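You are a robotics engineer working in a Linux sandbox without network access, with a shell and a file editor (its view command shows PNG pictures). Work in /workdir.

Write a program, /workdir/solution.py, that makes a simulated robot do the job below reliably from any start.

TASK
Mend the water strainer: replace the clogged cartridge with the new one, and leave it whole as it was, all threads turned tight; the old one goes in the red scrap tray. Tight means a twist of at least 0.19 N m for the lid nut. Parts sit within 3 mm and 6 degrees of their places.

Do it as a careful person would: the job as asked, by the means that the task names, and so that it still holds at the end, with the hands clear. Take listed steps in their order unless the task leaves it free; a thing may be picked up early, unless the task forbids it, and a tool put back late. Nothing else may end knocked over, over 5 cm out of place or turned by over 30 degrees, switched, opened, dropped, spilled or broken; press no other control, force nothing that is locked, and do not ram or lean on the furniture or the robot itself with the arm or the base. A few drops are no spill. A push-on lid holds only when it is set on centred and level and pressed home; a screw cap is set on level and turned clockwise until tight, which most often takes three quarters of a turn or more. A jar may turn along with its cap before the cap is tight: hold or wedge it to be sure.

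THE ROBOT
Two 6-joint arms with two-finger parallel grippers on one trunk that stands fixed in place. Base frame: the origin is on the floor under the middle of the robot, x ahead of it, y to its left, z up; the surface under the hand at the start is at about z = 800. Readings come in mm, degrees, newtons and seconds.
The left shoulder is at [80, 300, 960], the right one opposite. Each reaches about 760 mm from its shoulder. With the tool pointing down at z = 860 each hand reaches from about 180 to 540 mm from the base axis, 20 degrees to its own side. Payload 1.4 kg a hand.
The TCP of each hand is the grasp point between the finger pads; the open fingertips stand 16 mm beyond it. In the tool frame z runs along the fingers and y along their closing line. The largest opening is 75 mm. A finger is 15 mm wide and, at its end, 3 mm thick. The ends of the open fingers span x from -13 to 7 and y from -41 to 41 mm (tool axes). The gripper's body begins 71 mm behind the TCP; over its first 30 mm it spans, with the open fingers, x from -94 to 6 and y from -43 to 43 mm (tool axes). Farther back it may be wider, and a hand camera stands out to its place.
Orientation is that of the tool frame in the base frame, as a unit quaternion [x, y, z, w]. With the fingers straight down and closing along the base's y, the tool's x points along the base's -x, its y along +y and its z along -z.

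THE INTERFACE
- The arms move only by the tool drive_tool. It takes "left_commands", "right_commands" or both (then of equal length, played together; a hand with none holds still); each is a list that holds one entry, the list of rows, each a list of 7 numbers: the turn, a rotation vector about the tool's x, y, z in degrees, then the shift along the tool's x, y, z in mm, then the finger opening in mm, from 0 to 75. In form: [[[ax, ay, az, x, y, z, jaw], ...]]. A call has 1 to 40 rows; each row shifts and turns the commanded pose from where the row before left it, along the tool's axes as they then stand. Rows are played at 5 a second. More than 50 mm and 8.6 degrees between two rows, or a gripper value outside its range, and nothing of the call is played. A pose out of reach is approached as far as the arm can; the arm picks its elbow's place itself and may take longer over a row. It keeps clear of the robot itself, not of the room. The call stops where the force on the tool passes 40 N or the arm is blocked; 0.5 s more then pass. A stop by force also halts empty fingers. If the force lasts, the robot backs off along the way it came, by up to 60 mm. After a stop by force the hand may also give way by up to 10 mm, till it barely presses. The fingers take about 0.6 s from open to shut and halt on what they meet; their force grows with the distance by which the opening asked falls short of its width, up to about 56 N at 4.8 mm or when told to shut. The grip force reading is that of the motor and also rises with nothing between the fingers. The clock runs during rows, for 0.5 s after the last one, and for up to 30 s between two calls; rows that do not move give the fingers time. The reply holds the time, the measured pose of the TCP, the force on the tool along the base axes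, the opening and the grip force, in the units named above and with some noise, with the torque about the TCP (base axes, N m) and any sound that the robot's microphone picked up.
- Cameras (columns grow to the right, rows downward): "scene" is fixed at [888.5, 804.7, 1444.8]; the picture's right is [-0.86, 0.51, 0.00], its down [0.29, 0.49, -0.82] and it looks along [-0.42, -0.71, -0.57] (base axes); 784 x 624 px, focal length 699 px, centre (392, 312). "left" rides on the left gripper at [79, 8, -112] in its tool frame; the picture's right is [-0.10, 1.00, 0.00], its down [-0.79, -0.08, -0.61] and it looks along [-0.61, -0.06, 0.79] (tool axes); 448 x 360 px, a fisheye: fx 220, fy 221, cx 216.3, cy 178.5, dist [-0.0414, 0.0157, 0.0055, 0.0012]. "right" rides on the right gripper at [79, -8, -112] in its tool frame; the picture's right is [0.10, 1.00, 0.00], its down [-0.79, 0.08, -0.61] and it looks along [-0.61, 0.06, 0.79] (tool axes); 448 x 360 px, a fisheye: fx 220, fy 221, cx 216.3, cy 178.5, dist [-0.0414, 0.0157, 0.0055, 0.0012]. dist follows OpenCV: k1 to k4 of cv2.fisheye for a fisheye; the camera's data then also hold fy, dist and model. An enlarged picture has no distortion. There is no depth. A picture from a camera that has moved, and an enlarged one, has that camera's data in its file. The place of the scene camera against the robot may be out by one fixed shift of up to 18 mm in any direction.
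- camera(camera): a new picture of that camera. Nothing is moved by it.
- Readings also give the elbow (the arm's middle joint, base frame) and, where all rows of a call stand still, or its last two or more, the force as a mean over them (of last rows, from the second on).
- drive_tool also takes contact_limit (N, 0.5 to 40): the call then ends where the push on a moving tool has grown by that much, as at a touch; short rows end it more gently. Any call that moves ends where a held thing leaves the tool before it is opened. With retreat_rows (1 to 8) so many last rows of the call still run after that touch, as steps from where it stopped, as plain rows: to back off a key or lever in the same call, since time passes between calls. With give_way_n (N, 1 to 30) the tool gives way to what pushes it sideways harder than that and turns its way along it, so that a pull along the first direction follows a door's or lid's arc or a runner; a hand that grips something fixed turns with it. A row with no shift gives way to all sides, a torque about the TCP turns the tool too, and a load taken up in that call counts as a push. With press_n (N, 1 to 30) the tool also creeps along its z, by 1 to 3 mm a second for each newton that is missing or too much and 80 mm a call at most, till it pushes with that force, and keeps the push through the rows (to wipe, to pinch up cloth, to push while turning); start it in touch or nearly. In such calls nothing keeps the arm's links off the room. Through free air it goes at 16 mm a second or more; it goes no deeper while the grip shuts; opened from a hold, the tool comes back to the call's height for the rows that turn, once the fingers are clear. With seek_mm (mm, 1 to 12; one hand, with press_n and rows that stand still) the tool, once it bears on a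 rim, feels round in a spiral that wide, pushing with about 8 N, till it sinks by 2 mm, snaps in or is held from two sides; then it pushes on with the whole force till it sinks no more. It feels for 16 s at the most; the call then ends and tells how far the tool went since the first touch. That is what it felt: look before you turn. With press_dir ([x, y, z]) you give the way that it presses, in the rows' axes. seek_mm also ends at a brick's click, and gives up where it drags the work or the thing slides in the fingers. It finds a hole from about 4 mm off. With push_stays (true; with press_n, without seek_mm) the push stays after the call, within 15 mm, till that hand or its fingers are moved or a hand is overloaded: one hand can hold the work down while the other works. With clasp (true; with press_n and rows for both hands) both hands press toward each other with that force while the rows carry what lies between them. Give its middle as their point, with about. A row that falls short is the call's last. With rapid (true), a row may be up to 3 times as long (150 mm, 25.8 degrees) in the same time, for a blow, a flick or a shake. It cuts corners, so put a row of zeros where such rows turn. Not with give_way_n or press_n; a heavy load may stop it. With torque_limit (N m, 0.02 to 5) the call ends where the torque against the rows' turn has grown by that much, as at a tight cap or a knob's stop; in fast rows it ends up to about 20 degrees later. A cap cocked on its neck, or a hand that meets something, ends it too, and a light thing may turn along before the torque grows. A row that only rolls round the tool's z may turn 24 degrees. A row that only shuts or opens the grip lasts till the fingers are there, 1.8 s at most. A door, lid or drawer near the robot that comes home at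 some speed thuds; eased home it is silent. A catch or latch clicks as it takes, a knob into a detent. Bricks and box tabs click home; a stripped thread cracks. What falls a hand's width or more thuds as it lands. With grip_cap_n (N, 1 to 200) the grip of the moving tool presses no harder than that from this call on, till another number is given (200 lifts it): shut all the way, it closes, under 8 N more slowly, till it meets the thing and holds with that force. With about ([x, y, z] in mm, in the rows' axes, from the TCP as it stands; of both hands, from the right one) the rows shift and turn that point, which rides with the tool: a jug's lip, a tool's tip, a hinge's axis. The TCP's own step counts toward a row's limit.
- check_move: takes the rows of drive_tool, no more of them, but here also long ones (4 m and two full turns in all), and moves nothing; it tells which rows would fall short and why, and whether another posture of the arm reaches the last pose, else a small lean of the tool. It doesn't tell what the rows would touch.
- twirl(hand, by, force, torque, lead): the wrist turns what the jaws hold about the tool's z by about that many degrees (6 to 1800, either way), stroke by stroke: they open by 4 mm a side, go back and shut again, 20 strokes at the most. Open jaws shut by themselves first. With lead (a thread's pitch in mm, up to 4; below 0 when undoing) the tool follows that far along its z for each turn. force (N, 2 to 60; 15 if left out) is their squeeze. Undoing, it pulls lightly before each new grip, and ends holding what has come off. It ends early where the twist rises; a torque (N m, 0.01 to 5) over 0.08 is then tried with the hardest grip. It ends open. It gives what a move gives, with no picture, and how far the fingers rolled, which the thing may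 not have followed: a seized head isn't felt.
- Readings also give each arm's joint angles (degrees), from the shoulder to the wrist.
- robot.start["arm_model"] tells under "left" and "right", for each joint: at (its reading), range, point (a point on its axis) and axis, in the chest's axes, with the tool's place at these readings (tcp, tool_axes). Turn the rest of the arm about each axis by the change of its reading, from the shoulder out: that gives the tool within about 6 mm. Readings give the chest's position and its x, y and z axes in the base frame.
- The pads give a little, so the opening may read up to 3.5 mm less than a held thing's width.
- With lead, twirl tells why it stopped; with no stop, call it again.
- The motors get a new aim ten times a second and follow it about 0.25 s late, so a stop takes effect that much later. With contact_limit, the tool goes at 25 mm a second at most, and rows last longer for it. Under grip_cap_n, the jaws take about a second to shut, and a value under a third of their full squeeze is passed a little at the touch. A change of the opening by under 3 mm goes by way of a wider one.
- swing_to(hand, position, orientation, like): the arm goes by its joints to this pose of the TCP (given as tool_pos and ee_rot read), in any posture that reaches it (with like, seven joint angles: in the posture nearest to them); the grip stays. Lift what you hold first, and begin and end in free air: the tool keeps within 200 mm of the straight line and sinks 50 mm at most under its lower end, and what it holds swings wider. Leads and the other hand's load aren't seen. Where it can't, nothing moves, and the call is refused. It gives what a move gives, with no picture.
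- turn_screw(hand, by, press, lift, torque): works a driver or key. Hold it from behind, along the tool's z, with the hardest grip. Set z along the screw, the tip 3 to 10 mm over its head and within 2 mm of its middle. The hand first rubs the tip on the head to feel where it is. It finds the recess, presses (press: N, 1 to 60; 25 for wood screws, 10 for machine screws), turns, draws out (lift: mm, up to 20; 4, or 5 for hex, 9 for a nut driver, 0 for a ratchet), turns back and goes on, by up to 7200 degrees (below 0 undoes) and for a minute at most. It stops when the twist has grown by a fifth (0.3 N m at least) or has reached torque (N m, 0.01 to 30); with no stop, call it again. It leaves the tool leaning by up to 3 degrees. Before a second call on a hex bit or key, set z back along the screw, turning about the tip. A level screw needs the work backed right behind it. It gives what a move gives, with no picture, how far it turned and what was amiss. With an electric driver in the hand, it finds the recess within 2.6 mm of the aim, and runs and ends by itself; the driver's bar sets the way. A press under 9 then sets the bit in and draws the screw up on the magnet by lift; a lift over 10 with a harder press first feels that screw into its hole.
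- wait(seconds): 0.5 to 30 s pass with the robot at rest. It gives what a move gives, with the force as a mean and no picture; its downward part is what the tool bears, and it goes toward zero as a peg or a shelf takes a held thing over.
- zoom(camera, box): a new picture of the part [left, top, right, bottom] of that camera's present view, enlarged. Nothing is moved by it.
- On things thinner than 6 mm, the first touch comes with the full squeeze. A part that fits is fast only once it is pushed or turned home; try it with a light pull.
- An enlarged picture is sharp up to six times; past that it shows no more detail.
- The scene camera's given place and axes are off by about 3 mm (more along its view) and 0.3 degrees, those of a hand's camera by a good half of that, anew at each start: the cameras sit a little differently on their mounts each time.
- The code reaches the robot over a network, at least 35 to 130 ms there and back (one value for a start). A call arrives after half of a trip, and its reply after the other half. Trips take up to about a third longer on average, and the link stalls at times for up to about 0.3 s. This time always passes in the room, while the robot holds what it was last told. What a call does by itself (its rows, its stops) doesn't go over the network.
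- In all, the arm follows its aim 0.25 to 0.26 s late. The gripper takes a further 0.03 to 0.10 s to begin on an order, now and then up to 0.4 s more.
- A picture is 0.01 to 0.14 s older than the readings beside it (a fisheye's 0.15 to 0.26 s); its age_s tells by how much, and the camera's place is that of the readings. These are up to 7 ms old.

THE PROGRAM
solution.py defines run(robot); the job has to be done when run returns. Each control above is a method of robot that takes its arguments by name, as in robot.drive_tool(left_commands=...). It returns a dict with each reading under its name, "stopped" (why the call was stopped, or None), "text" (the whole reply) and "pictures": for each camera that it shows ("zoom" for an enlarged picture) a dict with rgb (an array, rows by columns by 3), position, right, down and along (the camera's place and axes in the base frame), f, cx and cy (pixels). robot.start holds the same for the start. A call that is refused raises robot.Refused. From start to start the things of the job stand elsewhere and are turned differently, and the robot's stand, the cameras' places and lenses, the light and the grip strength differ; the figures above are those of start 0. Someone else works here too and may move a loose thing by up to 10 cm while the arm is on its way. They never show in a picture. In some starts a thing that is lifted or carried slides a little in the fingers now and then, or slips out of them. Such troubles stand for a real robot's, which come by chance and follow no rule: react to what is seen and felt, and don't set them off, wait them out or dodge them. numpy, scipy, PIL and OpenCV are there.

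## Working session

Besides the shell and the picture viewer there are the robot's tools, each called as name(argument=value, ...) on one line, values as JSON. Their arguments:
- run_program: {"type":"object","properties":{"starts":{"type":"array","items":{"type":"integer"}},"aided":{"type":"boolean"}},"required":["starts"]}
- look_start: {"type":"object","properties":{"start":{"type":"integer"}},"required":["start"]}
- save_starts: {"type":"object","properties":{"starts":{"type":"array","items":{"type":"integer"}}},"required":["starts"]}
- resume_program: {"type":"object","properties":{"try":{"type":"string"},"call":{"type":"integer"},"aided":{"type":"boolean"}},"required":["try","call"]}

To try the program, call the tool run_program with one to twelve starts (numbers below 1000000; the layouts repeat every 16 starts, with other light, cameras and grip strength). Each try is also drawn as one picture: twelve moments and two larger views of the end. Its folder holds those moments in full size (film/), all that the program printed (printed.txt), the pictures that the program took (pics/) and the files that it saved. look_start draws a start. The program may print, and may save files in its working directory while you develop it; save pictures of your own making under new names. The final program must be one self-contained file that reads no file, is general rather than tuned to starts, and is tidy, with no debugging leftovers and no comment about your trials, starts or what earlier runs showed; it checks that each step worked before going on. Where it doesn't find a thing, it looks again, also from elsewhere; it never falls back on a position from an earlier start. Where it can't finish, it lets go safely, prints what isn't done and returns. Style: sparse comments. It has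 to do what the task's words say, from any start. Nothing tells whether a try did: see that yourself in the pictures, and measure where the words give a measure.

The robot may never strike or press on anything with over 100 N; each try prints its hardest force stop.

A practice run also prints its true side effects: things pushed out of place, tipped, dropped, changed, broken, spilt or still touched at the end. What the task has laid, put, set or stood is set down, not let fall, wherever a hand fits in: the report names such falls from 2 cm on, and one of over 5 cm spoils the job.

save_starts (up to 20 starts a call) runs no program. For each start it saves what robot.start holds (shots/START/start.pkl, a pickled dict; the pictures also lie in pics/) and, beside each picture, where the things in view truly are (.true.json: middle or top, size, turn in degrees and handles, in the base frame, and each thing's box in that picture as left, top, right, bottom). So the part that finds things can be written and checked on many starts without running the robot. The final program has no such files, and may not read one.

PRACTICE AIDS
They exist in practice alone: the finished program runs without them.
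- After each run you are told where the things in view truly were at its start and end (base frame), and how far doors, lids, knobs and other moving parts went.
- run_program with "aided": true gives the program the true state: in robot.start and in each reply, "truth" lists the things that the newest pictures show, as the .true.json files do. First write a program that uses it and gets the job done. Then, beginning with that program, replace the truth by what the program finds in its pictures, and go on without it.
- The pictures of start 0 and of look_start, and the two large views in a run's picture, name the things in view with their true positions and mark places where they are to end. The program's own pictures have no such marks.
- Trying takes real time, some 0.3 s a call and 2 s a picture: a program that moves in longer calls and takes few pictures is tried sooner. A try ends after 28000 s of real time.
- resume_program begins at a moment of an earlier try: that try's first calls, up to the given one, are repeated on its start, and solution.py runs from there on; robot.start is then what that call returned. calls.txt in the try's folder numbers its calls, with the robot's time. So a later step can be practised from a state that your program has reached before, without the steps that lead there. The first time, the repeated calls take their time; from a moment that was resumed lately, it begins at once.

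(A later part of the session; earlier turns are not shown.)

```bash
cd /workdir; for s in 48 52 62 54 51; do echo "#### $s"; grep -E "=====|TROUBLE|STOP|LOST|FOUND|TUMBLED|RESTORED|pick |SOUND" runs/027_start$s/out.txt | cut -c1-150 | grep -v "raise the\|find the parts" | head -60; done
```

```text
#### 48
[19|18] ===== tumble new
[20|18] pick the new cartridge 360 10 0
[40|48] TUMBLED 360 artridge [348, -541, 825] y85 t0
[40|48] pick the new cartridge 360 46 0
[57|77] TUMBLED 270 artridge [337, -527, 816] y-31 t90
[57|77] ===== restore new
[57|77] pick the new cartridge 0 10 -0
[59|81] pick the new cartridge 90 10 -83
[80|126] pick the new cartridge 90 10 -81
[99|160] pick the new cartridge 90 10 1
[117|182] pick the new cartridge 90 46 -0
[136|212] pick the new cartridge 0 10 -15
[153|237] RESTORED 0 artridge [269, -46, 825] y-108 t0
[153|237] ===== take off the first nut
[209|352] ===== tumble nut
[210|352] pick a nut 360 10 15
[226|376] TUMBLED 360 lid nut [365, -50, 858] y-77 t0 | lid nut [306, -498, 808] y-172 t0
[226|376] pick a nut 360 46 -25
[279|407] FOUND a nut 360 [ 305.2 -497.3  802.4] 0 lid nut [306, -498, 808] y-172 t0 | lid nut [365, -50, 858] y-77 t0 | lid nut [306, -498, 808] y-17
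[279|407] pick a nut 360 46 -25
[332|439] FOUND a nut 360 [ 305.4 -497.4  802.4] 0 lid nut [306, -498, 808] y-172 t0 | lid nut [365, -50, 858] y-77 t0 | lid nut [306, -498, 808] y-17
[332|439] pick a nut 360 46 -25
[385|471] FOUND a nut 360 [ 305.4 -497.9  802.4] 0 lid nut [306, -498, 808] y-172 t0 | lid nut [365, -50, 858] y-77 t0 | lid nut [306, -498, 808] y-17
[385|471] pick a nut 360 46 -25
[437|503] FOUND a nut 360 [ 305.7 -497.6  802.5] 0 lid nut [306, -498, 808] y-172 t0 | lid nut [365, -50, 858] y-77 t0 | lid nut [306, -498, 808] y-17
[437|503] pick a nut 360 46 -25
[490|535] FOUND a nut 360 [ 306.3 -498.1  802.7] 0 lid nut [306, -498, 808] y-172 t0 | lid nut [365, -50, 858] y-77 t0 | lid nut [306, -498, 808] y-17
[490|535] pick a nut 360 46 -25
[543|568] FOUND a nut 360 [ 305.9 -498.1  802.4] 0 lid nut [306, -498, 808] y-172 t0 | lid nut [365, -50, 858] y-77 t0 | lid nut [306, -498, 808] y-17
[543|568] TROUBLE Trouble('a nut is not where it was') pick:1388 < f:1873 < g:1864
[546|569] ===== restore nut
[546|569] pick a nut 0 10 -15
[565|599] RESTORED 0 lid nut [365, -50, 858] y-77 t0 | lid nut [450, -45, 808] y-86 t0
[565|599] ===== drop nut on lid
[565|599] pick a nut 0 10 -0
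[582|621] TROUBLE Trouble('let fall') f:1885 < g:1864
[582|621] LOST a nut [ 388.7 -140.   877.5] lid nut [386, -142, 858] y-92 t0 | lid nut [365, -50, 858] y-77 t0 | lid nut [386, -142, 858] y-92 t0
[586|622] ===== restore nut
[586|622] pick a nut 0 10 75
[596|627] FOUND a nut 0 [ 389.5 -139.6  849.1] 0 lid nut [386, -142, 858] y-92 t0 | lid nut [365, -50, 858] y-77 t0 | lid nut [386, -142, 858] y-92 t0
[596|627] pick a nut 0 10 75
[615|655] RESTORED 0 lid nut [365, -50, 858] y-77 t0 | lid nut [446, -47, 808] y-160 t0
[615|655] ===== drop new
[615|655] pick the new cartridge 0 10 30
[628|674] TROUBLE Trouble('let fall') f:1885 < g:1864
[628|674] LOST the new cartridge [293.1 -14.4 857.6] artridge [262, -52, 816] y141 t90 | lid nut [365, -50, 858] y-77 t0 | lid nut [446, -47, 808] y-1
[631|675] ===== restore new
[631|675] pick the new cartridge 0 10 90
[636|683] FOUND the new cartridge 90 [265.3 -50.4 803.4] -40 artridge [262, -52, 816] y141 t90 | lid nut [365, -50, 858] y-77 t0 | lid nut [446, -47, 
[636|683] pick the new cartridge 90 10 -1
[652|711] pick the new cartridge 90 46 1
[673|743] pick the new cartridge 0 10 -45
[692|770] RESTORED 0 artridge [271, -42, 825] y-171 t0
#### 52
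[19|20] ===== tumble new
[20|20] pick the new cartridge 360 46 25
[42|61] TUMBLED 270 artridge [243, -389, 816] y20 t90
[42|61] ===== restore new
[42|61] pick the new cartridge 0 10 -0
[44|65] pick the new cartridge 90 10 -43
[63|100] pick the new cartridge 90 46 -80
[86|146] pick the new cartridge 0 10 -60
[103|172] RESTORED 0 artridge [383, -41, 825] y-25 t0
[103|172] ===== take off the first nut
[160|293] ===== tumble nut
[161|293] pick a nut 360 10 30
[177|318] TUMBLED 360 lid nut [470, -52, 858] y-99 t0 | lid nut [365, -510, 808] y158 t0
[177|318] pick a nut 360 10 0
[195|340] TUMBLED 360 lid nut [470, -52, 858] y-99 t0 | lid nut [363, -511, 808] y158 t0
[195|340] pick a nut 360 10 0
[211|360] TUMBLED 360 lid nut [470, -52, 858] y-99 t0 | lid nut [363, -513, 808] y158 t0
[211|360] pick a nut 360 10 0
[227|380] TUMBLED 360 lid nut [470, -52, 858] y-99 t0 | lid nut [363, -511, 808] y158 t0
[227|380] ===== restore nut
[227|380] pick a nut 0 10 0
[244|404] RESTORED 0 lid nut [470, -52, 858] y-99 t0 | lid nut [287, -103, 808] y-125 t0
[244|404] ===== drop nut on lid
[244|404] pick a nut 0 10 30
[255|421] TROUBLE Trouble('let fall') f:1885 < g:1864
[255|421] LOST a nut [ 451.5 -143.4  876.5] lid nut [455, -145, 858] y-175 t0 | lid nut [470, -52, 858] y-99 t0 | lid nut [455, -145, 858] y-175 t0
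[259|422] ===== restore nut
[259|422] pick a nut 0 10 60
[269|427] FOUND a nut 0 [ 452.5 -143.8  849.8] 0 lid nut [455, -145, 858] y-175 t0 | lid nut [470, -52, 858] y-99 t0 | lid nut [455, -145, 858] y-175 
[269|427] pick a nut 0 10 60
[286|453] RESTORED 0 lid nut [470, -52, 858] y-99 t0 | lid nut [288, -105, 808] y144 t0
[286|453] ===== drop new
[286|453] pick the new cartridge 0 10 -0
[300|472] TROUBLE Trouble('let fall') f:1885 < g:1864
[300|472] LOST the new cartridge [402.3 -26.1 856.2] artridge [369, -57, 816] y-52 t90 | lid nut [470, -52, 858] y-99 t0 | lid nut [288, -105, 808] y1
[303|473] ===== restore new
[303|473] pick the new cartridge 0 10 -30
[308|479] FOUND the new cartridge 90 [364.3 -56.2 801. ] -52 artridge [369, -57, 816] y-52 t90 | lid nut [470, -52, 858] y-99 t0 | lid nut [288, -105,
[308|479] pick the new cartridge 90 46 -0
[325|509] pick the new cartridge 0 10 90
[343|539] RESTORED 0 artridge [386, -45, 825] y-179 t0
#### 62
[19|21] ===== tumble new
[20|21] pick the new cartridge 360 10 -15
[24|24] FOUND the new cartridge 360 [461.9  31.9 811.7] 0 artridge [464, 20, 825] y3 t0 | lid nut [392, 60, 858] y-107 t0 | lid nut [359, -47, 858] y-
[24|24] pick the new cartridge 360 46 25
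[49|64] TUMBLED 270 artridge [292, -436, 816] y-163 t90
[49|64] ===== restore new
[49|64] pick the new cartridge 0 10 -45
[51|67] pick the new cartridge 90 10 -39
[70|106] pick the new cartridge 90 10 -70
[89|140] pick the new cartridge 90 46 0
[108|172] pick the new cartridge 0 10 45
[125|196] RESTORED 0 artridge [293, 26, 825] y76 t0
[125|196] ===== take off the first nut
[181|315] STOP stopped in row 9 (right hand): the held thing left the tool; the commanded pose is now the measured one t: 314.9
[181|315] TROUBLE Trouble('a move was stopped') play:693 < drive:707 < move:719 < set_down:1450 < park:1518 < take_off_nut:1719 < <lambda>:971
[181|315] LOST a nut [249.5 -48.7 818.5] lid nut [270, -48, 808] y-116 t0 | lid nut [392, 60, 858] y-107 t0 | lid nut [270, -48, 808] y-116 t0
[187|319] ===== tumble nut
[188|319] pick a nut 360 10 30
[204|347] TUMBLED 360 lid nut [392, 60, 858] y-107 t0 | lid nut [382, -462, 808] y132 t0
[204|347] pick a nut 360 46 0
[257|379] FOUND a nut 360 [ 358.  -463.6  801.7] 0 lid nut [382, -462, 808] y132 t0 | lid nut [392, 60, 858] y-107 t0 | lid nut [382, -462, 808] y132 
[257|379] pick a nut 360 46 -0
[315|413] FOUND a nut 360 [ 358.3 -463.7  801.6] 0 lid nut [382, -462, 808] y132 t0 | lid nut [392, 60, 858] y-107 t0 | lid nut [382, -462, 808] y132 
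[315|413] pick a nut 360 46 -0
[368|448] FOUND a nut 360 [ 358.2 -463.3  802. ] 0 lid nut [382, -462, 808] y132 t0 | lid nut [392, 60, 858] y-107 t0 | lid nut [382, -462, 808] y132 
[368|448] pick a nut 360 46 -0
[421|482] FOUND a nut 360 [ 358.1 -463.5  802. ] 0 lid nut [382, -462, 808] y132 t0 | lid nut [392, 60, 858] y-107 t0 | lid nut [382, -462, 808] y132 
[421|482] pick a nut 360 46 -0
[474|516] FOUND a nut 360 [ 357.9 -463.5  801.5] 0 lid nut [382, -462, 808] y132 t0 | lid nut [392, 60, 858] y-107 t0 | lid nut [382, -462, 808] y132 
[474|516] pick a nut 360 46 -0
[527|550] FOUND a nut 360 [ 357.9 -463.8  801.6] 0 lid nut [382, -462, 808] y132 t0 | lid nut [392, 60, 858] y-107 t0 | lid nut [382, -462, 808] y132 
[527|550] TROUBLE Trouble('a nut is not where it was') pick:1388 < f:1873 < g:1864
[532|555] ===== restore nut
[532|555] pick a nut 0 10 -0
[551|585] RESTORED 0 lid nut [392, 60, 858] y-107 t0 | lid nut [269, -47, 808] y-146 t0
[551|585] ===== drop nut on lid
[551|585] pick a nut 0 10 30
[562|601] TROUBLE Trouble('let fall') f:1885 < g:1864
[562|601] LOST a nut [342.2 -30.5 875.8] lid nut [363, -28, 858] y175 t0 | lid nut [392, 60, 858] y-107 t0 | lid nut [363, -28, 858] y175 t0
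[569|606] ===== restore nut
[569|606] pick a nut 0 10 30
[579|611] FOUND a nut 0 [341.2 -29.9 849.7] 0 lid nut [363, -28, 858] y175 t0 | lid nut [392, 60, 858] y-107 t0 | lid nut [363, -28, 858] y175 t0
[579|611] pick a nut 0 10 30
[596|637] RESTORED 0 lid nut [392, 60, 858] y-107 t0 | lid nut [269, -49, 808] y153 t0
[596|637] ===== drop new
[596|637] pick the new cartridge 0 10 30
[600|639] FOUND the new cartridge 0 [273.8  89.4 802.4] 0 artridge [297, 92, 825] y77 t0 | lid nut [392, 60, 858] y-107 t0 | lid nut [269, -49, 808] y
[600|639] pick the new cartridge 0 10 15
[613|659] TROUBLE Trouble('let fall') f:1885 < g:1864
[613|659] LOST the new cartridge [285.6  54.9 855.9] artridge [283, 22, 816] y148 t90 | lid nut [392, 60, 858] y-107 t0 | lid nut [269, -49, 808] y153
[616|660] ===== restore new
[616|660] pick the new cartridge 0 10 60
[621|667] FOUND the new cartridge 90 [259.9  17.6 803.7] -32 artridge [283, 22, 816] y148 t90 | lid nut [392, 60, 858] y-107 t0 | lid nut [269, -49, 8
[621|667] pick the new cartridge 90 10 -0
[637|695] pick the new cartridge 90 46 -0
[661|735] pick the new cartridge 0 10 -0
[681|764] RESTORED 0 artridge [292, 34, 825] y11 t0
#### 54
[25|23] ===== tumble new
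[26|23] pick the new cartridge 360 10 0
[44|48] TUMBLED 360 artridge [309, -107, 825] y-166 t0
[44|48] pick the new cartridge 360 46 25
[72|87] TUMBLED 270 artridge [325, -397, 816] y141 t90
[72|87] ===== restore new
[72|87] pick the new cartridge 0 15 -30
[74|92] pick the new cartridge 90 46 70
[77|98] pick the new cartridge 90 10 71
[96|130] pick the new cartridge 90 46 70
[114|163] pick the new cartridge 0 15 -30
[133|190] RESTORED 0 artridge [314, -104, 825] y50 t0
[133|190] ===== take off the first nut
[191|314] ===== tumble nut
[192|314] pick a nut 360 46 -25
[234|341] FOUND a nut 360 [ 352.3 -394.5  802.3] 0 lid nut [355, -396, 808] y179 t0 | lid nut [448, 65, 858] y-109 t0 | lid nut [355, -396, 808] y179 
[234|341] pick a nut 360 46 -25
[276|368] FOUND a nut 360 [ 353.6 -394.8  802.2] 0 lid nut [355, -396, 808] y179 t0 | lid nut [448, 65, 858] y-109 t0 | lid nut [355, -396, 808] y179 
[276|368] pick a nut 360 46 -25
[318|397] FOUND a nut 360 [ 353.  -394.6  802.2] 0 lid nut [355, -396, 808] y179 t0 | lid nut [448, 65, 858] y-109 t0 | lid nut [355, -396, 808] y179 
[318|397] pick a nut 360 46 -25
[360|425] FOUND a nut 360 [ 353.6 -394.8  802.7] 0 lid nut [355, -396, 808] y179 t0 | lid nut [448, 65, 858] y-109 t0 | lid nut [355, -396, 808] y179 
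[360|425] pick a nut 360 46 -25
[402|453] FOUND a nut 360 [ 352.8 -394.7  802. ] 0 lid nut [355, -396, 808] y179 t0 | lid nut [448, 65, 858] y-109 t0 | lid nut [355, -396, 808] y179 
[402|453] pick a nut 360 46 -25
[444|481] FOUND a nut 360 [ 353.3 -395.1  802.8] 0 lid nut [355, -396, 808] y179 t0 | lid nut [448, 65, 858] y-109 t0 | lid nut [355, -396, 808] y179 
[444|481] TROUBLE Trouble('a nut is not where it was') pick:1388 < f:1873 < g:1864
[450|487] ===== restore nut
[450|487] pick a nut 0 10 -0
[469|513] RESTORED 0 lid nut [448, 65, 858] y-109 t0 | lid nut [302, -371, 808] y-179 t0
[469|513] ===== drop nut on lid
[469|513] pick a nut 0 10 75
[480|532] TROUBLE Trouble('let fall') f:1885 < g:1864
[480|532] LOST a nut [413.6 -18.9 876.4] lid nut [414, -22, 858] y161 t0 | lid nut [448, 65, 858] y-109 t0 | lid nut [414, -22, 858] y161 t0
[484|533] ===== restore nut
[484|533] pick a nut 0 10 30
[494|537] FOUND a nut 0 [413.2 -19.  852.1] 0 lid nut [414, -22, 858] y161 t0 | lid nut [448, 65, 858] y-109 t0 | lid nut [414, -22, 858] y161 t0
[494|537] pick a nut 0 10 30
[514|567] RESTORED 0 lid nut [448, 65, 858] y-109 t0 | lid nut [302, -372, 808] y76 t0
[514|567] ===== drop new
[519|572] pick the new cartridge 0 10 -0
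[535|594] TROUBLE Trouble('let fall') f:1885 < g:1864
[535|594] LOST the new cartridge [322.4 -94.5 855.7] artridge [300, -59, 816] y32 t90 | lid nut [448, 65, 858] y-109 t0 | lid nut [302, -372, 808] y76
[541|599] ===== restore new
[541|599] pick the new cartridge 0 10 15
[545|603] FOUND the new cartridge 90 [294.  -58.4 801.1] -147 artridge [300, -59, 816] y32 t90 | lid nut [448, 65, 858] y-109 t0 | lid nut [302, -372,
[546|608] pick the new cartridge 90 10 77
[564|641] pick the new cartridge 90 10 -80
[581|670] pick the new cartridge 90 10 0
[599|693] pick the new cartridge 90 10 0
[615|714] pick the new cartridge 90 46 -1
[632|741] pick the new cartridge 0 15 -15
[654|772] RESTORED 0 artridge [313, -101, 825] y76 t0
#### 51
[23|21] ===== tumble new
[24|21] pick the new cartridge 360 46 0
[46|59] TUMBLED 270 artridge [316, -158, 816] y-135 t90
[46|59] ===== restore new
[46|59] pick the new cartridge 0 10 15
[48|64] pick the new cartridge 90 10 -76
[73|104] pick the new cartridge 90 46 -80
[94|145] pick the new cartridge 0 10 -0
[118|179] RESTORED 0 artridge [326, 65, 825] y41 t0
[118|179] ===== take off the first nut
[172|296] STOP stopped in row 12 (right hand): the held thing left the tool; the commanded pose is now the measured one t: 296.3
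[172|296] TROUBLE Trouble('a move was stopped') play:693 < drive:707 < move:719 < set_down:1450 < park:1518 < take_off_nut:1719 < <lambda>:971
[172|296] LOST a nut [ 377.2 -168.7  808.6] lid nut [363, -173, 808] y-127 t1 | lid nut [451, 6, 858] y-91 t0 | lid nut [363, -173, 808] y-127 t1
[179|300] ===== tumble nut
[180|300] pick a nut 360 46 -0
[297|390] TROUBLE Trouble('a nut is not to be seen') find:1219 < f:1874 < g:1864
[297|390] TROUBLE Refused('75.2 is not a number from 0 to 75') _answer:53 < call:67 < call:870 < play:689 < rest:764 < come_free:1791 < recover:1800
[297|390] TROUBLE Refused('75.2 is not a number from 0 to 75') _answer:53 < call:67 < call:870 < play:689 < rest:764 < come_free:1791 < recover:1800
[297|390] TROUBLE Refused('75.2 is not a number from 0 to 75') _answer:53 < call:67 < call:870 < play:689 < rest:764 < come_free:1791 < recover:1800
[297|390] TROUBLE Refused('75.2 is not a number from 0 to 75') _answer:53 < call:67 < call:870 < play:689 < rest:764 < come_free:1791 < recover:1800
[297|390] TROUBLE Refused('75.2 is not a number from 0 to 75') _answer:53 < call:67 < call:870 < play:689 < rest:764 < come_free:1791 < recover:1800
[297|390] TROUBLE Refused('75.2 is not a number from 0 to 75') _answer:53 < call:67 < call:870 < play:689 < rest:764 < come_free:1791 < recover:1800
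```

```bash
cd /workdir; for s in 53 61 105 55 59; do echo "#### $s"; grep -E "=====|TROUBLE|STOP|LOST|TUMBLED|RESTORED|SOUND" runs/027_start$s/out.txt | cut -c1-135 | grep -v "raise the\|find the parts" | head -24; done; cat t28.py; python3 t28.py runs/027_start61 'lamp' | head
```

```text
#### 53
[19|20] ===== tumble new
[39|49] TUMBLED 270 artridge [317, -349, 816] y27 t90
[39|49] ===== restore new
[92|147] STOP stopped in row 11 (right hand): the held thing left the tool; the commanded pose is now the measured one t: 147.0
[92|147] TROUBLE Trouble('a move was stopped') play:693 < drive:707 < move:719 < set_down:1450 < park:1518 < fetch:1412 < f:1889
[92|147] LOST the new cartridge [ 276.  -328.5  824.7] artridge [302, -360, 828] y-139 t19 | lid nut [455, 145, 858] y-103 t0 | lid nut
[233|251] TROUBLE Trouble('the new cartridge is not where it was') pick:1388 < fetch:1409 < f:1889
[392|369] TROUBLE Trouble('the new cartridge is not where it was') pick:1388 < fetch:1409 < f:1889
[551|494] TROUBLE Trouble('the new cartridge is not where it was') pick:1388 < fetch:1409 < f:1889
[710|615] TROUBLE Trouble('the new cartridge is not where it was') pick:1388 < fetch:1409 < f:1889
[847|716] TROUBLE Trouble('the new cartridge is not where it was') pick:1388 < fetch:1409 < f:1889
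[1006|837] TROUBLE Trouble('the new cartridge is not where it was') pick:1388 < fetch:1409 < f:1889
#### 61
[29|28] ===== tumble new
[41|44] STOP stopped in row 9 (right hand): the held thing left the tool; the commanded pose is now the measured one t: 44.2
[41|44] TROUBLE Trouble('a move was stopped') play:693 < drive:707 < move:719 < set_down:1450 < park:1518 < f:1873 < g:1864
[41|44] LOST the new cartridge [ 331.9 -326.4  816.1] artridge [333, -367, 816] y161 t90 | lid nut [500, 126, 858] y-120 t0 | lid nut [
[49|52] ===== restore new
[137|179] RESTORED 0 artridge [335, 8, 825] y-144 t0
[137|179] ===== take off the first nut
[233|354] ===== tumble nut
[251|383] TUMBLED 360 lid nut [500, 126, 858] y-120 t0 | lid nut [350, -387, 808] y113 t0
[321|433] TUMBLED 360 lid nut [500, 126, 858] y-120 t0 | lid nut [361, -364, 808] y118 t0
[337|452] TUMBLED 360 lid nut [500, 126, 858] y-120 t0 | lid nut [361, -363, 808] y119 t0
[353|472] TUMBLED 360 lid nut [500, 126, 858] y-120 t0 | lid nut [364, -364, 808] y119 t0
[353|472] ===== restore nut
[373|501] RESTORED 0 lid nut [500, 126, 858] y-120 t0 | lid nut [269, 56, 808] y-167 t0
[373|501] ===== drop nut on lid
[386|523] TROUBLE Trouble('let fall') f:1885 < g:1864
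[386|523] LOST a nut [459.3  34.4 880. ] lid nut [471, 33, 863] y163 t90 | lid nut [500, 126, 858] y-120 t0 | lid nut [471, 33, 863] y1
[389|524] ===== restore nut
[443|589] STOP stopped in row 13 (right hand): the held thing left the tool; the commanded pose is now the measured one t: 589.3
[443|589] TROUBLE Trouble('a move was stopped') play:693 < drive:707 < move:719 < set_down:1450 < park:1518 < fetch:1412 < f:1889
[443|589] LOST a nut [ 363.9 -440.5  799.6] lid nut [402, -427, 810] y132 t45 | lid nut [500, 126, 858] y-120 t0 | lid nut [402, -427, 
[542|663] TROUBLE Trouble('a nut is not to be seen') find:1219 < pick:1383 < fetch:1409 < f:1889
[648|743] TROUBLE Trouble('a nut is not to be seen') find:1219 < pick:1383 < fetch:1409 < f:1889
[744|817] TROUBLE Trouble('a nut is not to be seen') find:1219 < pick:1383 < fetch:1409 < f:1889
#### 105
[19|21] ===== tumble new
[49|57] TROUBLE Trouble('the fingers missed the new cartridge') shut_on:1331 < pick:1396 < f:1873 < g:1864
[57|64] ===== restore new
[77|94] RESTORED 0 artridge [268, -26, 825] y55 t0
[77|94] ===== take off the first nut
[143|225] ===== tumble nut
[160|249] TUMBLED 360 lid nut [312, 52, 858] y-29 t0 | lid nut [361, -474, 808] y-160 t0
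[496|429] TROUBLE Trouble('a nut is not where it was') pick:1388 < f:1873 < g:1864
[502|436] ===== restore nut
[519|463] RESTORED 0 lid nut [312, 52, 858] y-29 t0 | lid nut [452, -288, 808] y-128 t0
[519|463] ===== drop nut on lid
[530|480] TROUBLE Trouble('let fall') f:1885 < g:1864
[530|480] LOST a nut [388.7  12.2 881.6] lid nut [392, 12, 858] y-118 t0 | lid nut [312, 52, 858] y-29 t0 | lid nut [392, 12, 858] y-11
[533|481] ===== restore nut
[590|573] TROUBLE Trouble('the fingers do not get round the part') settle_on:1318 < pick:1391 < fetch:1409 < f:1889
[629|634] STOP stopped in row 3 (right hand): the force on the tool passed its limit at 40 N (the readings are from after the stop); th
[629|634] TROUBLE Trouble('a move was stopped') play:693 < drive:707 < move:719 < settle_on:1312 < pick:1391 < fetch:1409 < f:1889
[687|730] TROUBLE Trouble('the fingers do not get round the part') settle_on:1318 < pick:1391 < fetch:1409 < f:1889
[744|826] TROUBLE Trouble('the fingers do not get round the part') settle_on:1318 < pick:1391 < fetch:1409 < f:1889
[801|921] TROUBLE Trouble('the fingers do not get round the part') settle_on:1318 < pick:1391 < fetch:1409 < f:1889
[858|1016] TROUBLE Trouble('the fingers do not get round the part') settle_on:1318 < pick:1391 < fetch:1409 < f:1889
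[915|1110] TROUBLE Trouble('the fingers do not get round the part') settle_on:1318 < pick:1391 < fetch:1409 < f:1889
#### 55
[25|26] ===== tumble new
[62|58] TUMBLED 360 artridge [309, -159, 825] y-56 t0
[81|89] TUMBLED 270 artridge [319, -406, 816] y-165 t90
[81|89] ===== restore new
[162|216] RESTORED 0 artridge [307, 87, 825] y-125 t0
[162|216] ===== take off the first nut
[224|340] ===== tumble nut
[343|435] TROUBLE Trouble('a nut is not to be seen') find:1219 < f:1874 < g:1864
[346|438] ===== restore nut
[366|467] RESTORED 0 lid nut [413, 64, 858] y-70 t0 | lid nut [383, -115, 808] y-132 t0
[366|467] ===== drop nut on lid
[382|487] TROUBLE Trouble('let fall') f:1885 < g:1864
[382|487] LOST a nut [452.1 -40.9 880.1] lid nut [460, -25, 863] y-156 t90 | lid nut [413, 64, 858] y-70 t0 | lid nut [460, -25, 863] y
[385|488] ===== restore nut
[411|514] STOP stopped in row 1 (right hand): the held thing left the tool; the commanded pose is now the measured one t: 513.5
[411|514] TROUBLE Trouble('a move was stopped') play:693 < drive:707 < move:719 < travel:1031 < park:1509 < fetch:1412 < f:1889
[411|514] LOST a nut [464.6 -52.4 876.2] lid nut [462, -23, 863] y-150 t90 | lid nut [413, 64, 858] y-70 t0 | lid nut [462, -23, 863] y
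[474|580] STOP stopped in row 2 (right hand): the held thing left the tool; the commanded pose is now the measured one t: 580.4
[474|580] TROUBLE Trouble('a move was stopped') play:693 < drive:707 < move:719 < travel:1031 < park:1509 < fetch:1412 < f:1889
[474|580] LOST a nut [ 354.4 -145.1  875.7] lid nut [313, -99, 808] y10 t180 | lid nut [413, 64, 858] y-70 t0 | lid nut [313, -99, 808]
[544|666] RESTORED 0 lid nut [413, 64, 858] y-70 t0 | lid nut [381, -113, 808] y-105 t0
[544|666] ===== drop new
[563|689] SOUND heard: thud
[563|689] TROUBLE Trouble('let fall') f:1885 < g:1864
#### 59
[19|20] ===== tumble new
[38|46] TUMBLED 360 artridge [345, -375, 825] y-149 t0
[55|76] STOP stopped in row 22 (right hand): the arm was blocked (forearm on something outside); the commanded pose is now the measured
[55|76] TROUBLE Trouble('a move was stopped') play:693 < drive:707 < dip:743 < set_down:1452 < park:1518 < f:1873 < g:1864
[61|83] ===== restore new
[127|195] RESTORED 0 artridge [414, -80, 825] y43 t0
[127|195] ===== take off the first nut
[190|317] TROUBLE Trouble('the fingers slipped off a nut') stroke:1634 < unscrew:1644 < take_off_nut:1717 < <lambda>:971
[227|375] ===== tumble nut
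[252|402] TROUBLE Trouble('a nut is not where it was') look:1367 < settle_on:1298 < pick:1391 < f:1873 < g:1864
[258|409] ===== restore nut
[277|436] RESTORED 0 lid nut [364, 90, 858] y-47 t0 | lid nut [460, 127, 808] y97 t0
[277|436] ===== drop nut on lid
[288|451] TROUBLE Trouble('let fall') f:1885 < g:1864
[288|451] LOST a nut [417.7  27.3 873.3] lid nut [424, 21, 858] y98 t0 | lid nut [364, 90, 858] y-47 t0 | lid nut [424, 21, 858] y98 t0
[293|454] ===== restore nut
[322|485] RESTORED 0 lid nut [364, 90, 858] y-47 t0 | lid nut [461, 129, 808] y112 t0
[322|485] ===== drop new
[341|513] TROUBLE Trouble('let fall') f:1885 < g:1864
[341|513] LOST the new cartridge [440.8 -65.5 855.8] artridge [343, 34, 816] y120 t90 | lid nut [364, 90, 858] y-47 t0 | lid nut [461, 
[344|514] ===== restore new
[405|606] TROUBLE Trouble('the fingers do not get round the part') settle_on:1318 < pick:1391 < fetch:1409 < f:1889
[462|693] TROUBLE Trouble('the fingers do not get round the part') settle_on:1318 < pick:1391 < fetch:1409 < f:1889
[504|750] TROUBLE Trouble('the fingers do not get round the part') settle_on:1318 < pick:1391 < fetch:1409 < f:1889
import sys,glob,pickle
last=None
for f in sorted(glob.glob('runs/%s/dbg/*.pkl'%sys.argv[1])):
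    d,_,T=pickle.load(open(f,'rb'))
    o=T.get(sys.argv[2])
    if o is not None:
        s=(list(o['centre']),o['yaw'])
        if s!=last: print(f.split('/')[-1],s); last=s
```

```bash
cd /workdir; python3 t28.py 027_start61 'left shutter lamp' | head -4 | cut -c1-200; python3 t28.py 027_start61 'x-ray lamp' | head -4| cut -c1-200; grep -nE "^\[(2[0-9]|3[0-9]|4[0-3])\|" runs/027_start61/out.txt | grep -E "spot|pick|survey|set " | cut -c1-220; grep -E "spot|pick|set " runs/027_start61/out.txt | sed -n 1,40p | cut -c1-100; echo; grep -E "^\[(4[0-9]|5[0-9])\|" runs/027_start59/out.txt | grep -E "spot|pick|set |STOP" | cut -c1-200
```

```text
001_4_over.pkl ([552.0, -373.0, 885.0], -90.0)
303_566_s.pkl ([559.0, -244.0, 824.0], 29.0)
001_4_over.pkl ([514.0, -450.0, 885.0], -90.0)
295_557_ex.pkl ([530.0, -430.0, 824.0], -127.0)
311_575_s.pkl ([496.0, -484.0, 824.0], 60.0)
379_654_ex.pkl ([496.0, -483.0, 824.0], 60.0)
17:[29|28] survey [369.8 294.  802.7] [ 383.7 -109.1  808.2] [ 456.1   79.8 -118.8] rap tray [369, 265, 815] y-104 t0 | artridge [392, -111, 831] y-97 t0 | ner body [472, 77, 830] y-120 t0
19:[29|28] spot the lid [367.5 122.5] -119 57
23:[30|28] pick the new cartridge 360 10 0
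29:[38|39] spot the new cartridge 360 [ 337.5 -327.5] 0 True
30:[40|42] spot the new cartridge 360 [ 337.5 -327.5] 0 True
[29|28] spot the lid [367.5 122.5] -119 57
[30|28] pick the new cartridge 360 10 0
[38|39] spot the new cartridge 360 [ 337.5 -327.5] 0 True
[40|42] spot the new cartridge 360 [ 337.5 -327.5] 0 True
[49|52] pick the new cartridge 0 30 -45
[57|56] pick the new cartridge 90 10 87
[67|75] spot the new cartridge 90 [ 362.5 -427.5] 0 True
[69|79] spot the new cartridge 90 [ 362.5 -427.5] 0 True
[70|82] set [ 361.4 -426.8  799.9] [ 362.5 -427.5  800. ] [ 0.3 -0.2  1.5]
[75|88] pick the new cartridge 90 10 1
[85|100] spot the new cartridge 90 [ 362.5 -427.5] 0 True
[87|102] spot the new cartridge 90 [ 362.5 -427.5] 0 True
[88|105] set [ 362.1 -427.3  801.2] [ 362.5 -427.5  800. ] [ 0.5 -0.2  1.9]
[93|110] pick the new cartridge 90 46 -0
[106|127] spot the new cartridge 18 [ 275.  -402.5] -40 False
[109|133] spot the new cartridge 18 [ 275.  -402.5] -40 False
[113|142] set [ 264.4 -387.5  801.9] [ 275.  -402.5  800. ] [-1.6  0.7  5.7]
[118|147] pick the new cartridge 0 30 -60
[127|162] spot the new cartridge [322.5  10. ] -119 47
[130|171] spot the new cartridge [322.5  10. ] -119 47
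[132|174] set [322.9  11.3 801.9] [322.5  10.  800. ] [-0.4  0.8  2.1]
[223|339] spot a nut [267.5  52.5] -121 44
[226|346] spot a nut [267.5  52.5] -121 44
[228|349] set [264.3  56.8 800.1] [267.5  52.5 800. ] [-0.3 -0.   6.9]
[235|358] pick a nut 360 10 15
[243|370] spot a nut 360 [ 337.5 -402.5] 0 True
[245|374] spot a nut 360 [ 337.5 -402.5] 0 True
[246|378] set [ 336.4 -401.6  800.3] [ 337.5 -402.5  800. ] [0.1 0.2 4.6]
[251|383] pick a nut 360 46 -25
[305|412] pick a nut 360 10 -0
[313|423] spot a nut 360 [ 350.  -377.5] 0 True
[315|424] spot a nut 360 [ 350.  -377.5] 0 True
[316|428] set [ 346.8 -377.5  801.3] [ 350.  -377.5  800. ] [0.  1.1 3.8]
[321|433] pick a nut 360 10 -0
[329|442] spot a nut 360 [ 350.  -377.5] 0 True
[331|444] spot a nut 360 [ 350.  -377.5] 0 True
[332|447] set [ 346.9 -376.9  800.8] [ 350.  -377.5  800. ] [-0.2 -0.1  4. ]
[337|452] pick a nut 360 10 -0
[345|462] spot a nut 360 [ 350.  -377.5] 0 True
[347|464] spot a nut 360 [ 350.  -377.5] 0 True

[48|58] spot the new cartridge 288 [ 312.5 -365. ] -60 True
[51|64] spot the new cartridge 288 [ 337.5 -477.5] -70 True
[53|67] spot the new cartridge 288 [ 337.5 -477.5] -70 True
[55|76] STOP stopped in row 22 (right hand): the arm was blocked (forearm on something outside); the commanded pose is now the measured one t: 76.0
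```

```bash
cd /workdir; grep -E "^\[(389|39[0-9]|4[0-4][0-9])\|" runs/027_start61/out.txt | grep -vE "nudge|sight|right_|left_" | cut -c1-170 | head -50; grep -E "^\[(53[0-9]|54[0-9]|55[0-9])\|" runs/027_start105/out.txt | cut -c1-170 | head -24
```

```text
[389|524] seek 0.85 [470.1  64.3 799.9] -120.8 0.6 ner body [472, 77, 830] y-120 t0
[389|524] ===== restore nut
[389|524] choose left 10 17.2 4
[389|524] pick a nut 0 10 0
[391|527]    examine a nut 90 0.14 0.19 0.18 [15.8 12.4  0.6 -0.   0.  -8.6] [475.1  46.8 800.6] -42 lid nut [471, 33, 863] y163 t90 | lid nut [500, 126, 858] y-120 t0 | 
[393|527]    examine a nut 0 0.38 0.40 0.27 [  7.9 -10.6   2.4  -0.1   0.1   0. ] [492.9  -5.6 802.4] -0 lid nut [471, 33, 863] y163 t90 | lid nut [500, 126, 858] y-120 t
[394|527]    examine a nut 180 0.14 0.15 0.16 [ 1.6 -6.3 -0.1  0.1  0.   0. ] [424.1  26.2 799.9] 0 lid nut [471, 33, 863] y163 t90 | lid nut [500, 126, 858] y-120 t0 | l
[395|527]    examine a nut 90 0.23 0.25 0.23 [  2.1  -8.9   0.4  -0.1   0.  -27.5] [414.6 -81.4 800.4] -27 lid nut [471, 33, 863] y163 t90 | lid nut [500, 126, 858] y-120
[396|527]    examine a nut 180 0.26 0.30 0.35 [-5.1 -1.7  0.1 -0.2  0.3 -0. ] [539.9 118.3 800.1] -0 lid nut [471, 33, 863] y163 t90 | lid nut [500, 126, 858] y-120 t0 | 
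[397|527]    examine a nut 0 0.26 0.24 0.22 [-6.   1.4 -0.2  0.2  0.2 -0. ] [431.5 -21.1 799.8] 0 lid nut [471, 33, 863] y163 t90 | lid nut [500, 126, 858] y-120 t0 | lid
[398|527]    examine a nut 90 0.18 0.25 0.18 [ 0.5 -1.3  0.1  0.1  0.1 27.3] [475.5 118.7 800.1] 27 lid nut [471, 33, 863] y163 t90 | lid nut [500, 126, 858] y-120 t0 | l
[399|527]    examine a nut 180 0.32 0.34 0.37 [ 8.4 -4.5 -1.8  0.1 -0.1  0. ] [463.4  30.5 848.2] -0 lid nut [471, 33, 863] y163 t90 | lid nut [500, 126, 858] y-120 t0 | 
[400|535]    SLOW 12 7.9 [ 51.3  -6.9 108.3  61.6  99.4  34.2]
[403|535]    examine a nut 90 0.28 0.44 0.21 [  2.8  -5.3   1.3  -0.2   0.1 -23.9] [530.3  -2.8 801.3] -24 lid nut [471, 33, 863] y163 t90 | lid nut [500, 126, 858] y-120
[404|535]    examine a nut 90 0.28 0.36 0.33 [  5.9  -6.9   0.9   0.1  -0.  -15.9] [460.9 -21.9 800.9] -16 lid nut [471, 33, 863] y163 t90 | lid nut [500, 126, 858] y-120
[405|535]    examine a nut 90 0.19 0.27 0.16 [11.1 -9.4  1.1 -0.   0.  13.2] [446.1  75.6 801.1] 13 lid nut [471, 33, 863] y163 t90 | lid nut [500, 126, 858] y-120 t0 | l
[406|535]    examine a nut 90 0.19 0.30 0.16 [ 10.7 -16.9   0.8   0.1   0.   -8. ] [323.2   8.1 800.8] -8 lid nut [471, 33, 863] y163 t90 | lid nut [500, 126, 858] y-120 
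[407|535]    examine a nut 90 0.27 0.31 0.25 [16.4 10.5  1.   0.1  0.   0.3] [541.4 -77.  801. ] 0 lid nut [471, 33, 863] y163 t90 | lid nut [500, 126, 858] y-120 t0 | li
[408|535]    examine a nut 90 0.10 0.22 0.11 [ 7.5  1.   0.7 -0.   0.   1.8] [427.5  46.  800.7] 2 lid nut [471, 33, 863] y163 t90 | lid nut [500, 126, 858] y-120 t0 | li
[409|535]    examine a nut 90 0.32 0.57 0.35 [  8.9  -7.1   4.3  -0.3   0.1 -19.8] [458.9  20.4 854.3] -20 lid nut [471, 33, 863] y163 t90 | lid nut [500, 126, 858] y-120
[409|535] FOUND a nut 90 [458.9  20.4 854.3] -20 lid nut [471, 33, 863] y163 t90 | lid nut [500, 126, 858] y-120 t0 | lid nut [471, 33, 863] y163 t90
[409|535] choose right 20 15.6 3
[410|542]    SLOW 9 7.0 [ -1.7 -22.  115.6  75.6  90.1   4.9]
[410|542] pick a nut 90 20 31
[412|546]    examine a nut 90 0.40 0.70 0.44 [ 6.7 -5.3 -3.4 -0.3  0.1  1. ] [465.6  15.1 850.8] -19 lid nut [471, 33, 863] y163 t90 | lid nut [500, 126, 858] y-120 t0 | 
[414|548]    examine a nut 90 0.42 0.73 0.44 [ 0.6  0.6 -1.7 -0.4  0.1 -0.2] [466.2  15.7 849.1] -19 lid nut [471, 33, 863] y163 t90 | lid nut [500, 126, 858] y-120 t0 | 
[416|551]    examine a nut 90 0.70 [ 0.   1.2 -0.1 -0.2  0.1 -0.3] [466.3  16.9 849.1] -19
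[416|551]    settle [-0.5  2.4 -9.1]
[422|561]    examine a nut 90 0.75 [-0.5 -1.3  0.2 -0.2  0.1  0. ] [465.8  15.6 849.3] -19
[422|561]    settle [-4.  -2.6 -9.2]
[427|569]    examine a nut 90 0.70 [ 0.6 -0.3  0.8  0.  -0.   0.1] [466.4  15.3 850.1] -19
[427|569]    settle [-2.1 -2.5  0.9]
[429|570]    examine a nut 90 0.70 [-0.1  0.   0.3  0.  -0.  -0.1] [466.3  15.3 850.4] -19
[429|570]    settle [-2.  -2.3  0.8]
[431|572]    examine a nut 90 0.70 [ 0.2  0.1  0.4  0.  -0.   0. ] [466.5  15.4 850.8] -19
[431|572]    settle [-2.  -2.4  0.9]
[433|574]    examine a nut 90 0.70 [-0.1 -0.1 -0.1  0.  -0.  -0.1] [466.4  15.3 850.6] -19
[433|574]    settle [-2.  -2.5  0.9]
[436|577]    examine a nut 90 0.65 [ 0.5  0.5 -0.  -0.1  0.  -0.4] [466.9  15.8 850.6] -20
[436|577]    settle [1.9 2.9 2.1]
[438|579]    examine a nut 90 0.65 [-0.4 -0.  -0.9 -0.1  0.   0.3] [466.5  15.7 849.7] -19
[438|579]    settle [1.7 2.  1.7]
[439|580] grasp a nut 23.5 [-4.8 -1.2 -0.2]
[440|582] spot a nut 90 [ 362.5 -440. ] 0 True
[442|586] spot a nut 90 [ 362.5 -440. ] 0 True
[443|589] STOP stopped in row 13 (right hand): the held thing left the tool; the commanded pose is now the measured one t: 589.3
[443|589] TROUBLE Trouble('a move was stopped') play:693 < drive:707 < move:719 < set_down:1450 < park:1518 < fetch:1412 < f:1889
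[443|589] LOST a nut [ 363.9 -440.5  799.6] lid nut [402, -427, 810] y132 t45 | lid nut [500, 126, 858] y-120 t0 | lid nut [402, -427, 810] y132 t45
[530|480] TROUBLE Trouble('let fall') f:1885 < g:1864
[530|480] LOST a nut [388.7  12.2 881.6] lid nut [392, 12, 858] y-118 t0 | lid nut [312, 52, 858] y-29 t0 | lid nut [392, 12, 858] y-118 t0
[533|481] seek 0.85 [356.4  25.7 801.3] -29.0 0.4 ner body [361, 25, 830] y-29 t0
[533|481] ===== restore nut
[533|481] choose right 10 22.1 4
[533|481] pick a nut 0 10 0
[535|484]    examine a nut 90 0.20 0.27 0.21 [ 0.7 10.3  0.5 -0.1 -0.1 -0.1] [389.4  22.5 800.5] 43 lid nut [392, 12, 858] y-118 t0 | lid nut [312, 52, 858] y-29 t0 | lid
[537|484]    examine a nut 180 0.21 0.33 0.35 [-5.2 -7.1 -0.1 -0.5  0.4  0. ] [412.3  37.9 799.9] -0 lid nut [392, 12, 858] y-118 t0 | lid nut [312, 52, 858] y-29 t0 | li
[538|484]    examine a nut 90 0.16 0.22 0.17 [  0.7   0.7  -0.2  -0.1   0.  -10.3] [300.7  33.2 799.8] -10 lid nut [392, 12, 858] y-118 t0 | lid nut [312, 52, 858] y-29 t
[539|484]    examine a nut 180 0.28 0.34 0.38 [19.2 14.8  1.3 -0.5  0.4  0. ] [411.7  37.3 801.3] -0 lid nut [392, 12, 858] y-118 t0 | lid nut [312, 52, 858] y-29 t0 | li
[540|484]    examine a nut 0 0.11 0.04 0.12 [ 0.1  0.3 -0.2 -0.1  0.  -0. ] [390.1 -54.7 799.8] -0 lid nut [392, 12, 858] y-118 t0 | lid nut [312, 52, 858] y-29 t0 | lid 
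[541|484]    examine a nut 0 0.21 0.18 0.23 [ 1.1 10.5 -0.  -0.2  0.   0. ] [361.1 143.  800. ] -0 lid nut [392, 12, 858] y-118 t0 | lid nut [312, 52, 858] y-29 t0 | lid 
[542|484]    examine a nut 0 0.77 0.42 0.63 [-2.1 -1.2 -2.   0.1 -0.1  0. ] [390.4  13.8 848. ] -0 lid nut [392, 12, 858] y-118 t0 | lid nut [312, 52, 858] y-29 t0 | lid 
[542|484] FOUND a nut 0 [390.4  13.8 848. ] -0 lid nut [392, 12, 858] y-118 t0 | lid nut [312, 52, 858] y-29 t0 | lid nut [392, 12, 858] y-118 t0
[542|484] choose right 10 21.9 4
[542|484] pick a nut 0 10 -0
[543|490]    SLOW 4 6.0 [43.2 41.8 62.3 63.4 89.6  0.7]
[544|490]    examine a nut 0 0.76 0.40 0.61 [-0.6 -0.5  0.   0.2 -0.   0. ] [389.9  13.3 848. ] -0 lid nut [392, 12, 858] y-118 t0 | lid nut [312, 52, 858] y-29 t0 | lid 
[546|492]    examine a nut 0 0.79 0.40 0.64 [ 0.3  0.5 -0.5  0.  -0.1  0. ] [390.2  13.8 847.6] -0 lid nut [392, 12, 858] y-118 t0 | lid nut [312, 52, 858] y-29 t0 | lid 
[548|494]    examine a nut 0 0.77 [0.7 0.4 0.  0.1 0.  0. ] [391.   14.2 847.6] -0
[548|494]    settle [  1.2   1.5 -13.2]
[553|506]    nudge [-5.4 -0.7  0. ] [ 0.1 -1.4 -1.2  0.6 -1.8 -1.2] [5.7 6.4 5.7] [-14.3  -5.8  -6.4]
[554|506]    examine a nut 0 0.77 [-0.7  0.4  0.2  0.1  0.   0. ] [390.3  14.7 847.7] -0
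[554|506]    settle [  0.7   1.3 -12.5]
```

```bash
cd /workdir; ls; wc -l src/*.py; cat final.sh mk.sh
```

```text
__pycache__
cal.pkl
calib.py
ed.py
ex2.py
ex3.py
ex4.py
exlib.py
final.sh
hy.pkl
kin.py
lib.py
mk.sh
mock.py
p1.py
p2.py
pics
runs
sheet.py
shots
solution.py
src
src_v14
src_v16
src_v17
src_v22
src_v24
src_v26
src_x3
start0
t1.py
t10.py
t11.py
t12.py
t13.py
t14.py
t15.py
t17.py
t2.py
t28.py
t3.py
t33.py
t34.py
t35.py
t36.py
t37.py
t38.py
t4.py
t5.py
t6.py
t7.py
t8.py
t9.py
tools.py
twist.py
v
vis.py
   122 src/a_geom.py
   448 src/b_vision.py
   273 src/c_arm.py
   952 src/d_job.py
    54 src/dev.py
     1 src/e_all.py
    14 src/e_survey.py
    23 src/e_x4.py
    52 src/e_x6.py
    37 src/x1.py
    48 src/x2.py
    81 src/x3.py
  2105 total
#!/bin/bash
# the program without development hooks
cd /workdir/src; cat a_geom.py b_vision.py c_arm.py d_job.py | grep -v '# DEV$' > ../solution.py; cd ..; python3 -m py_compile solution.py; python3 -m pyflakes solution.py 2>/dev/null; grep -nE '\b(log|shot|tr|note|Spy|NOW)\(' solution.py | grep -v np.log; wc solution.py
#!/bin/bash
cd /workdir/src; cat a_geom.py b_vision.py c_arm.py dev.py "$@" > ../solution.py; python3 -m py_compile ../solution.py
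```

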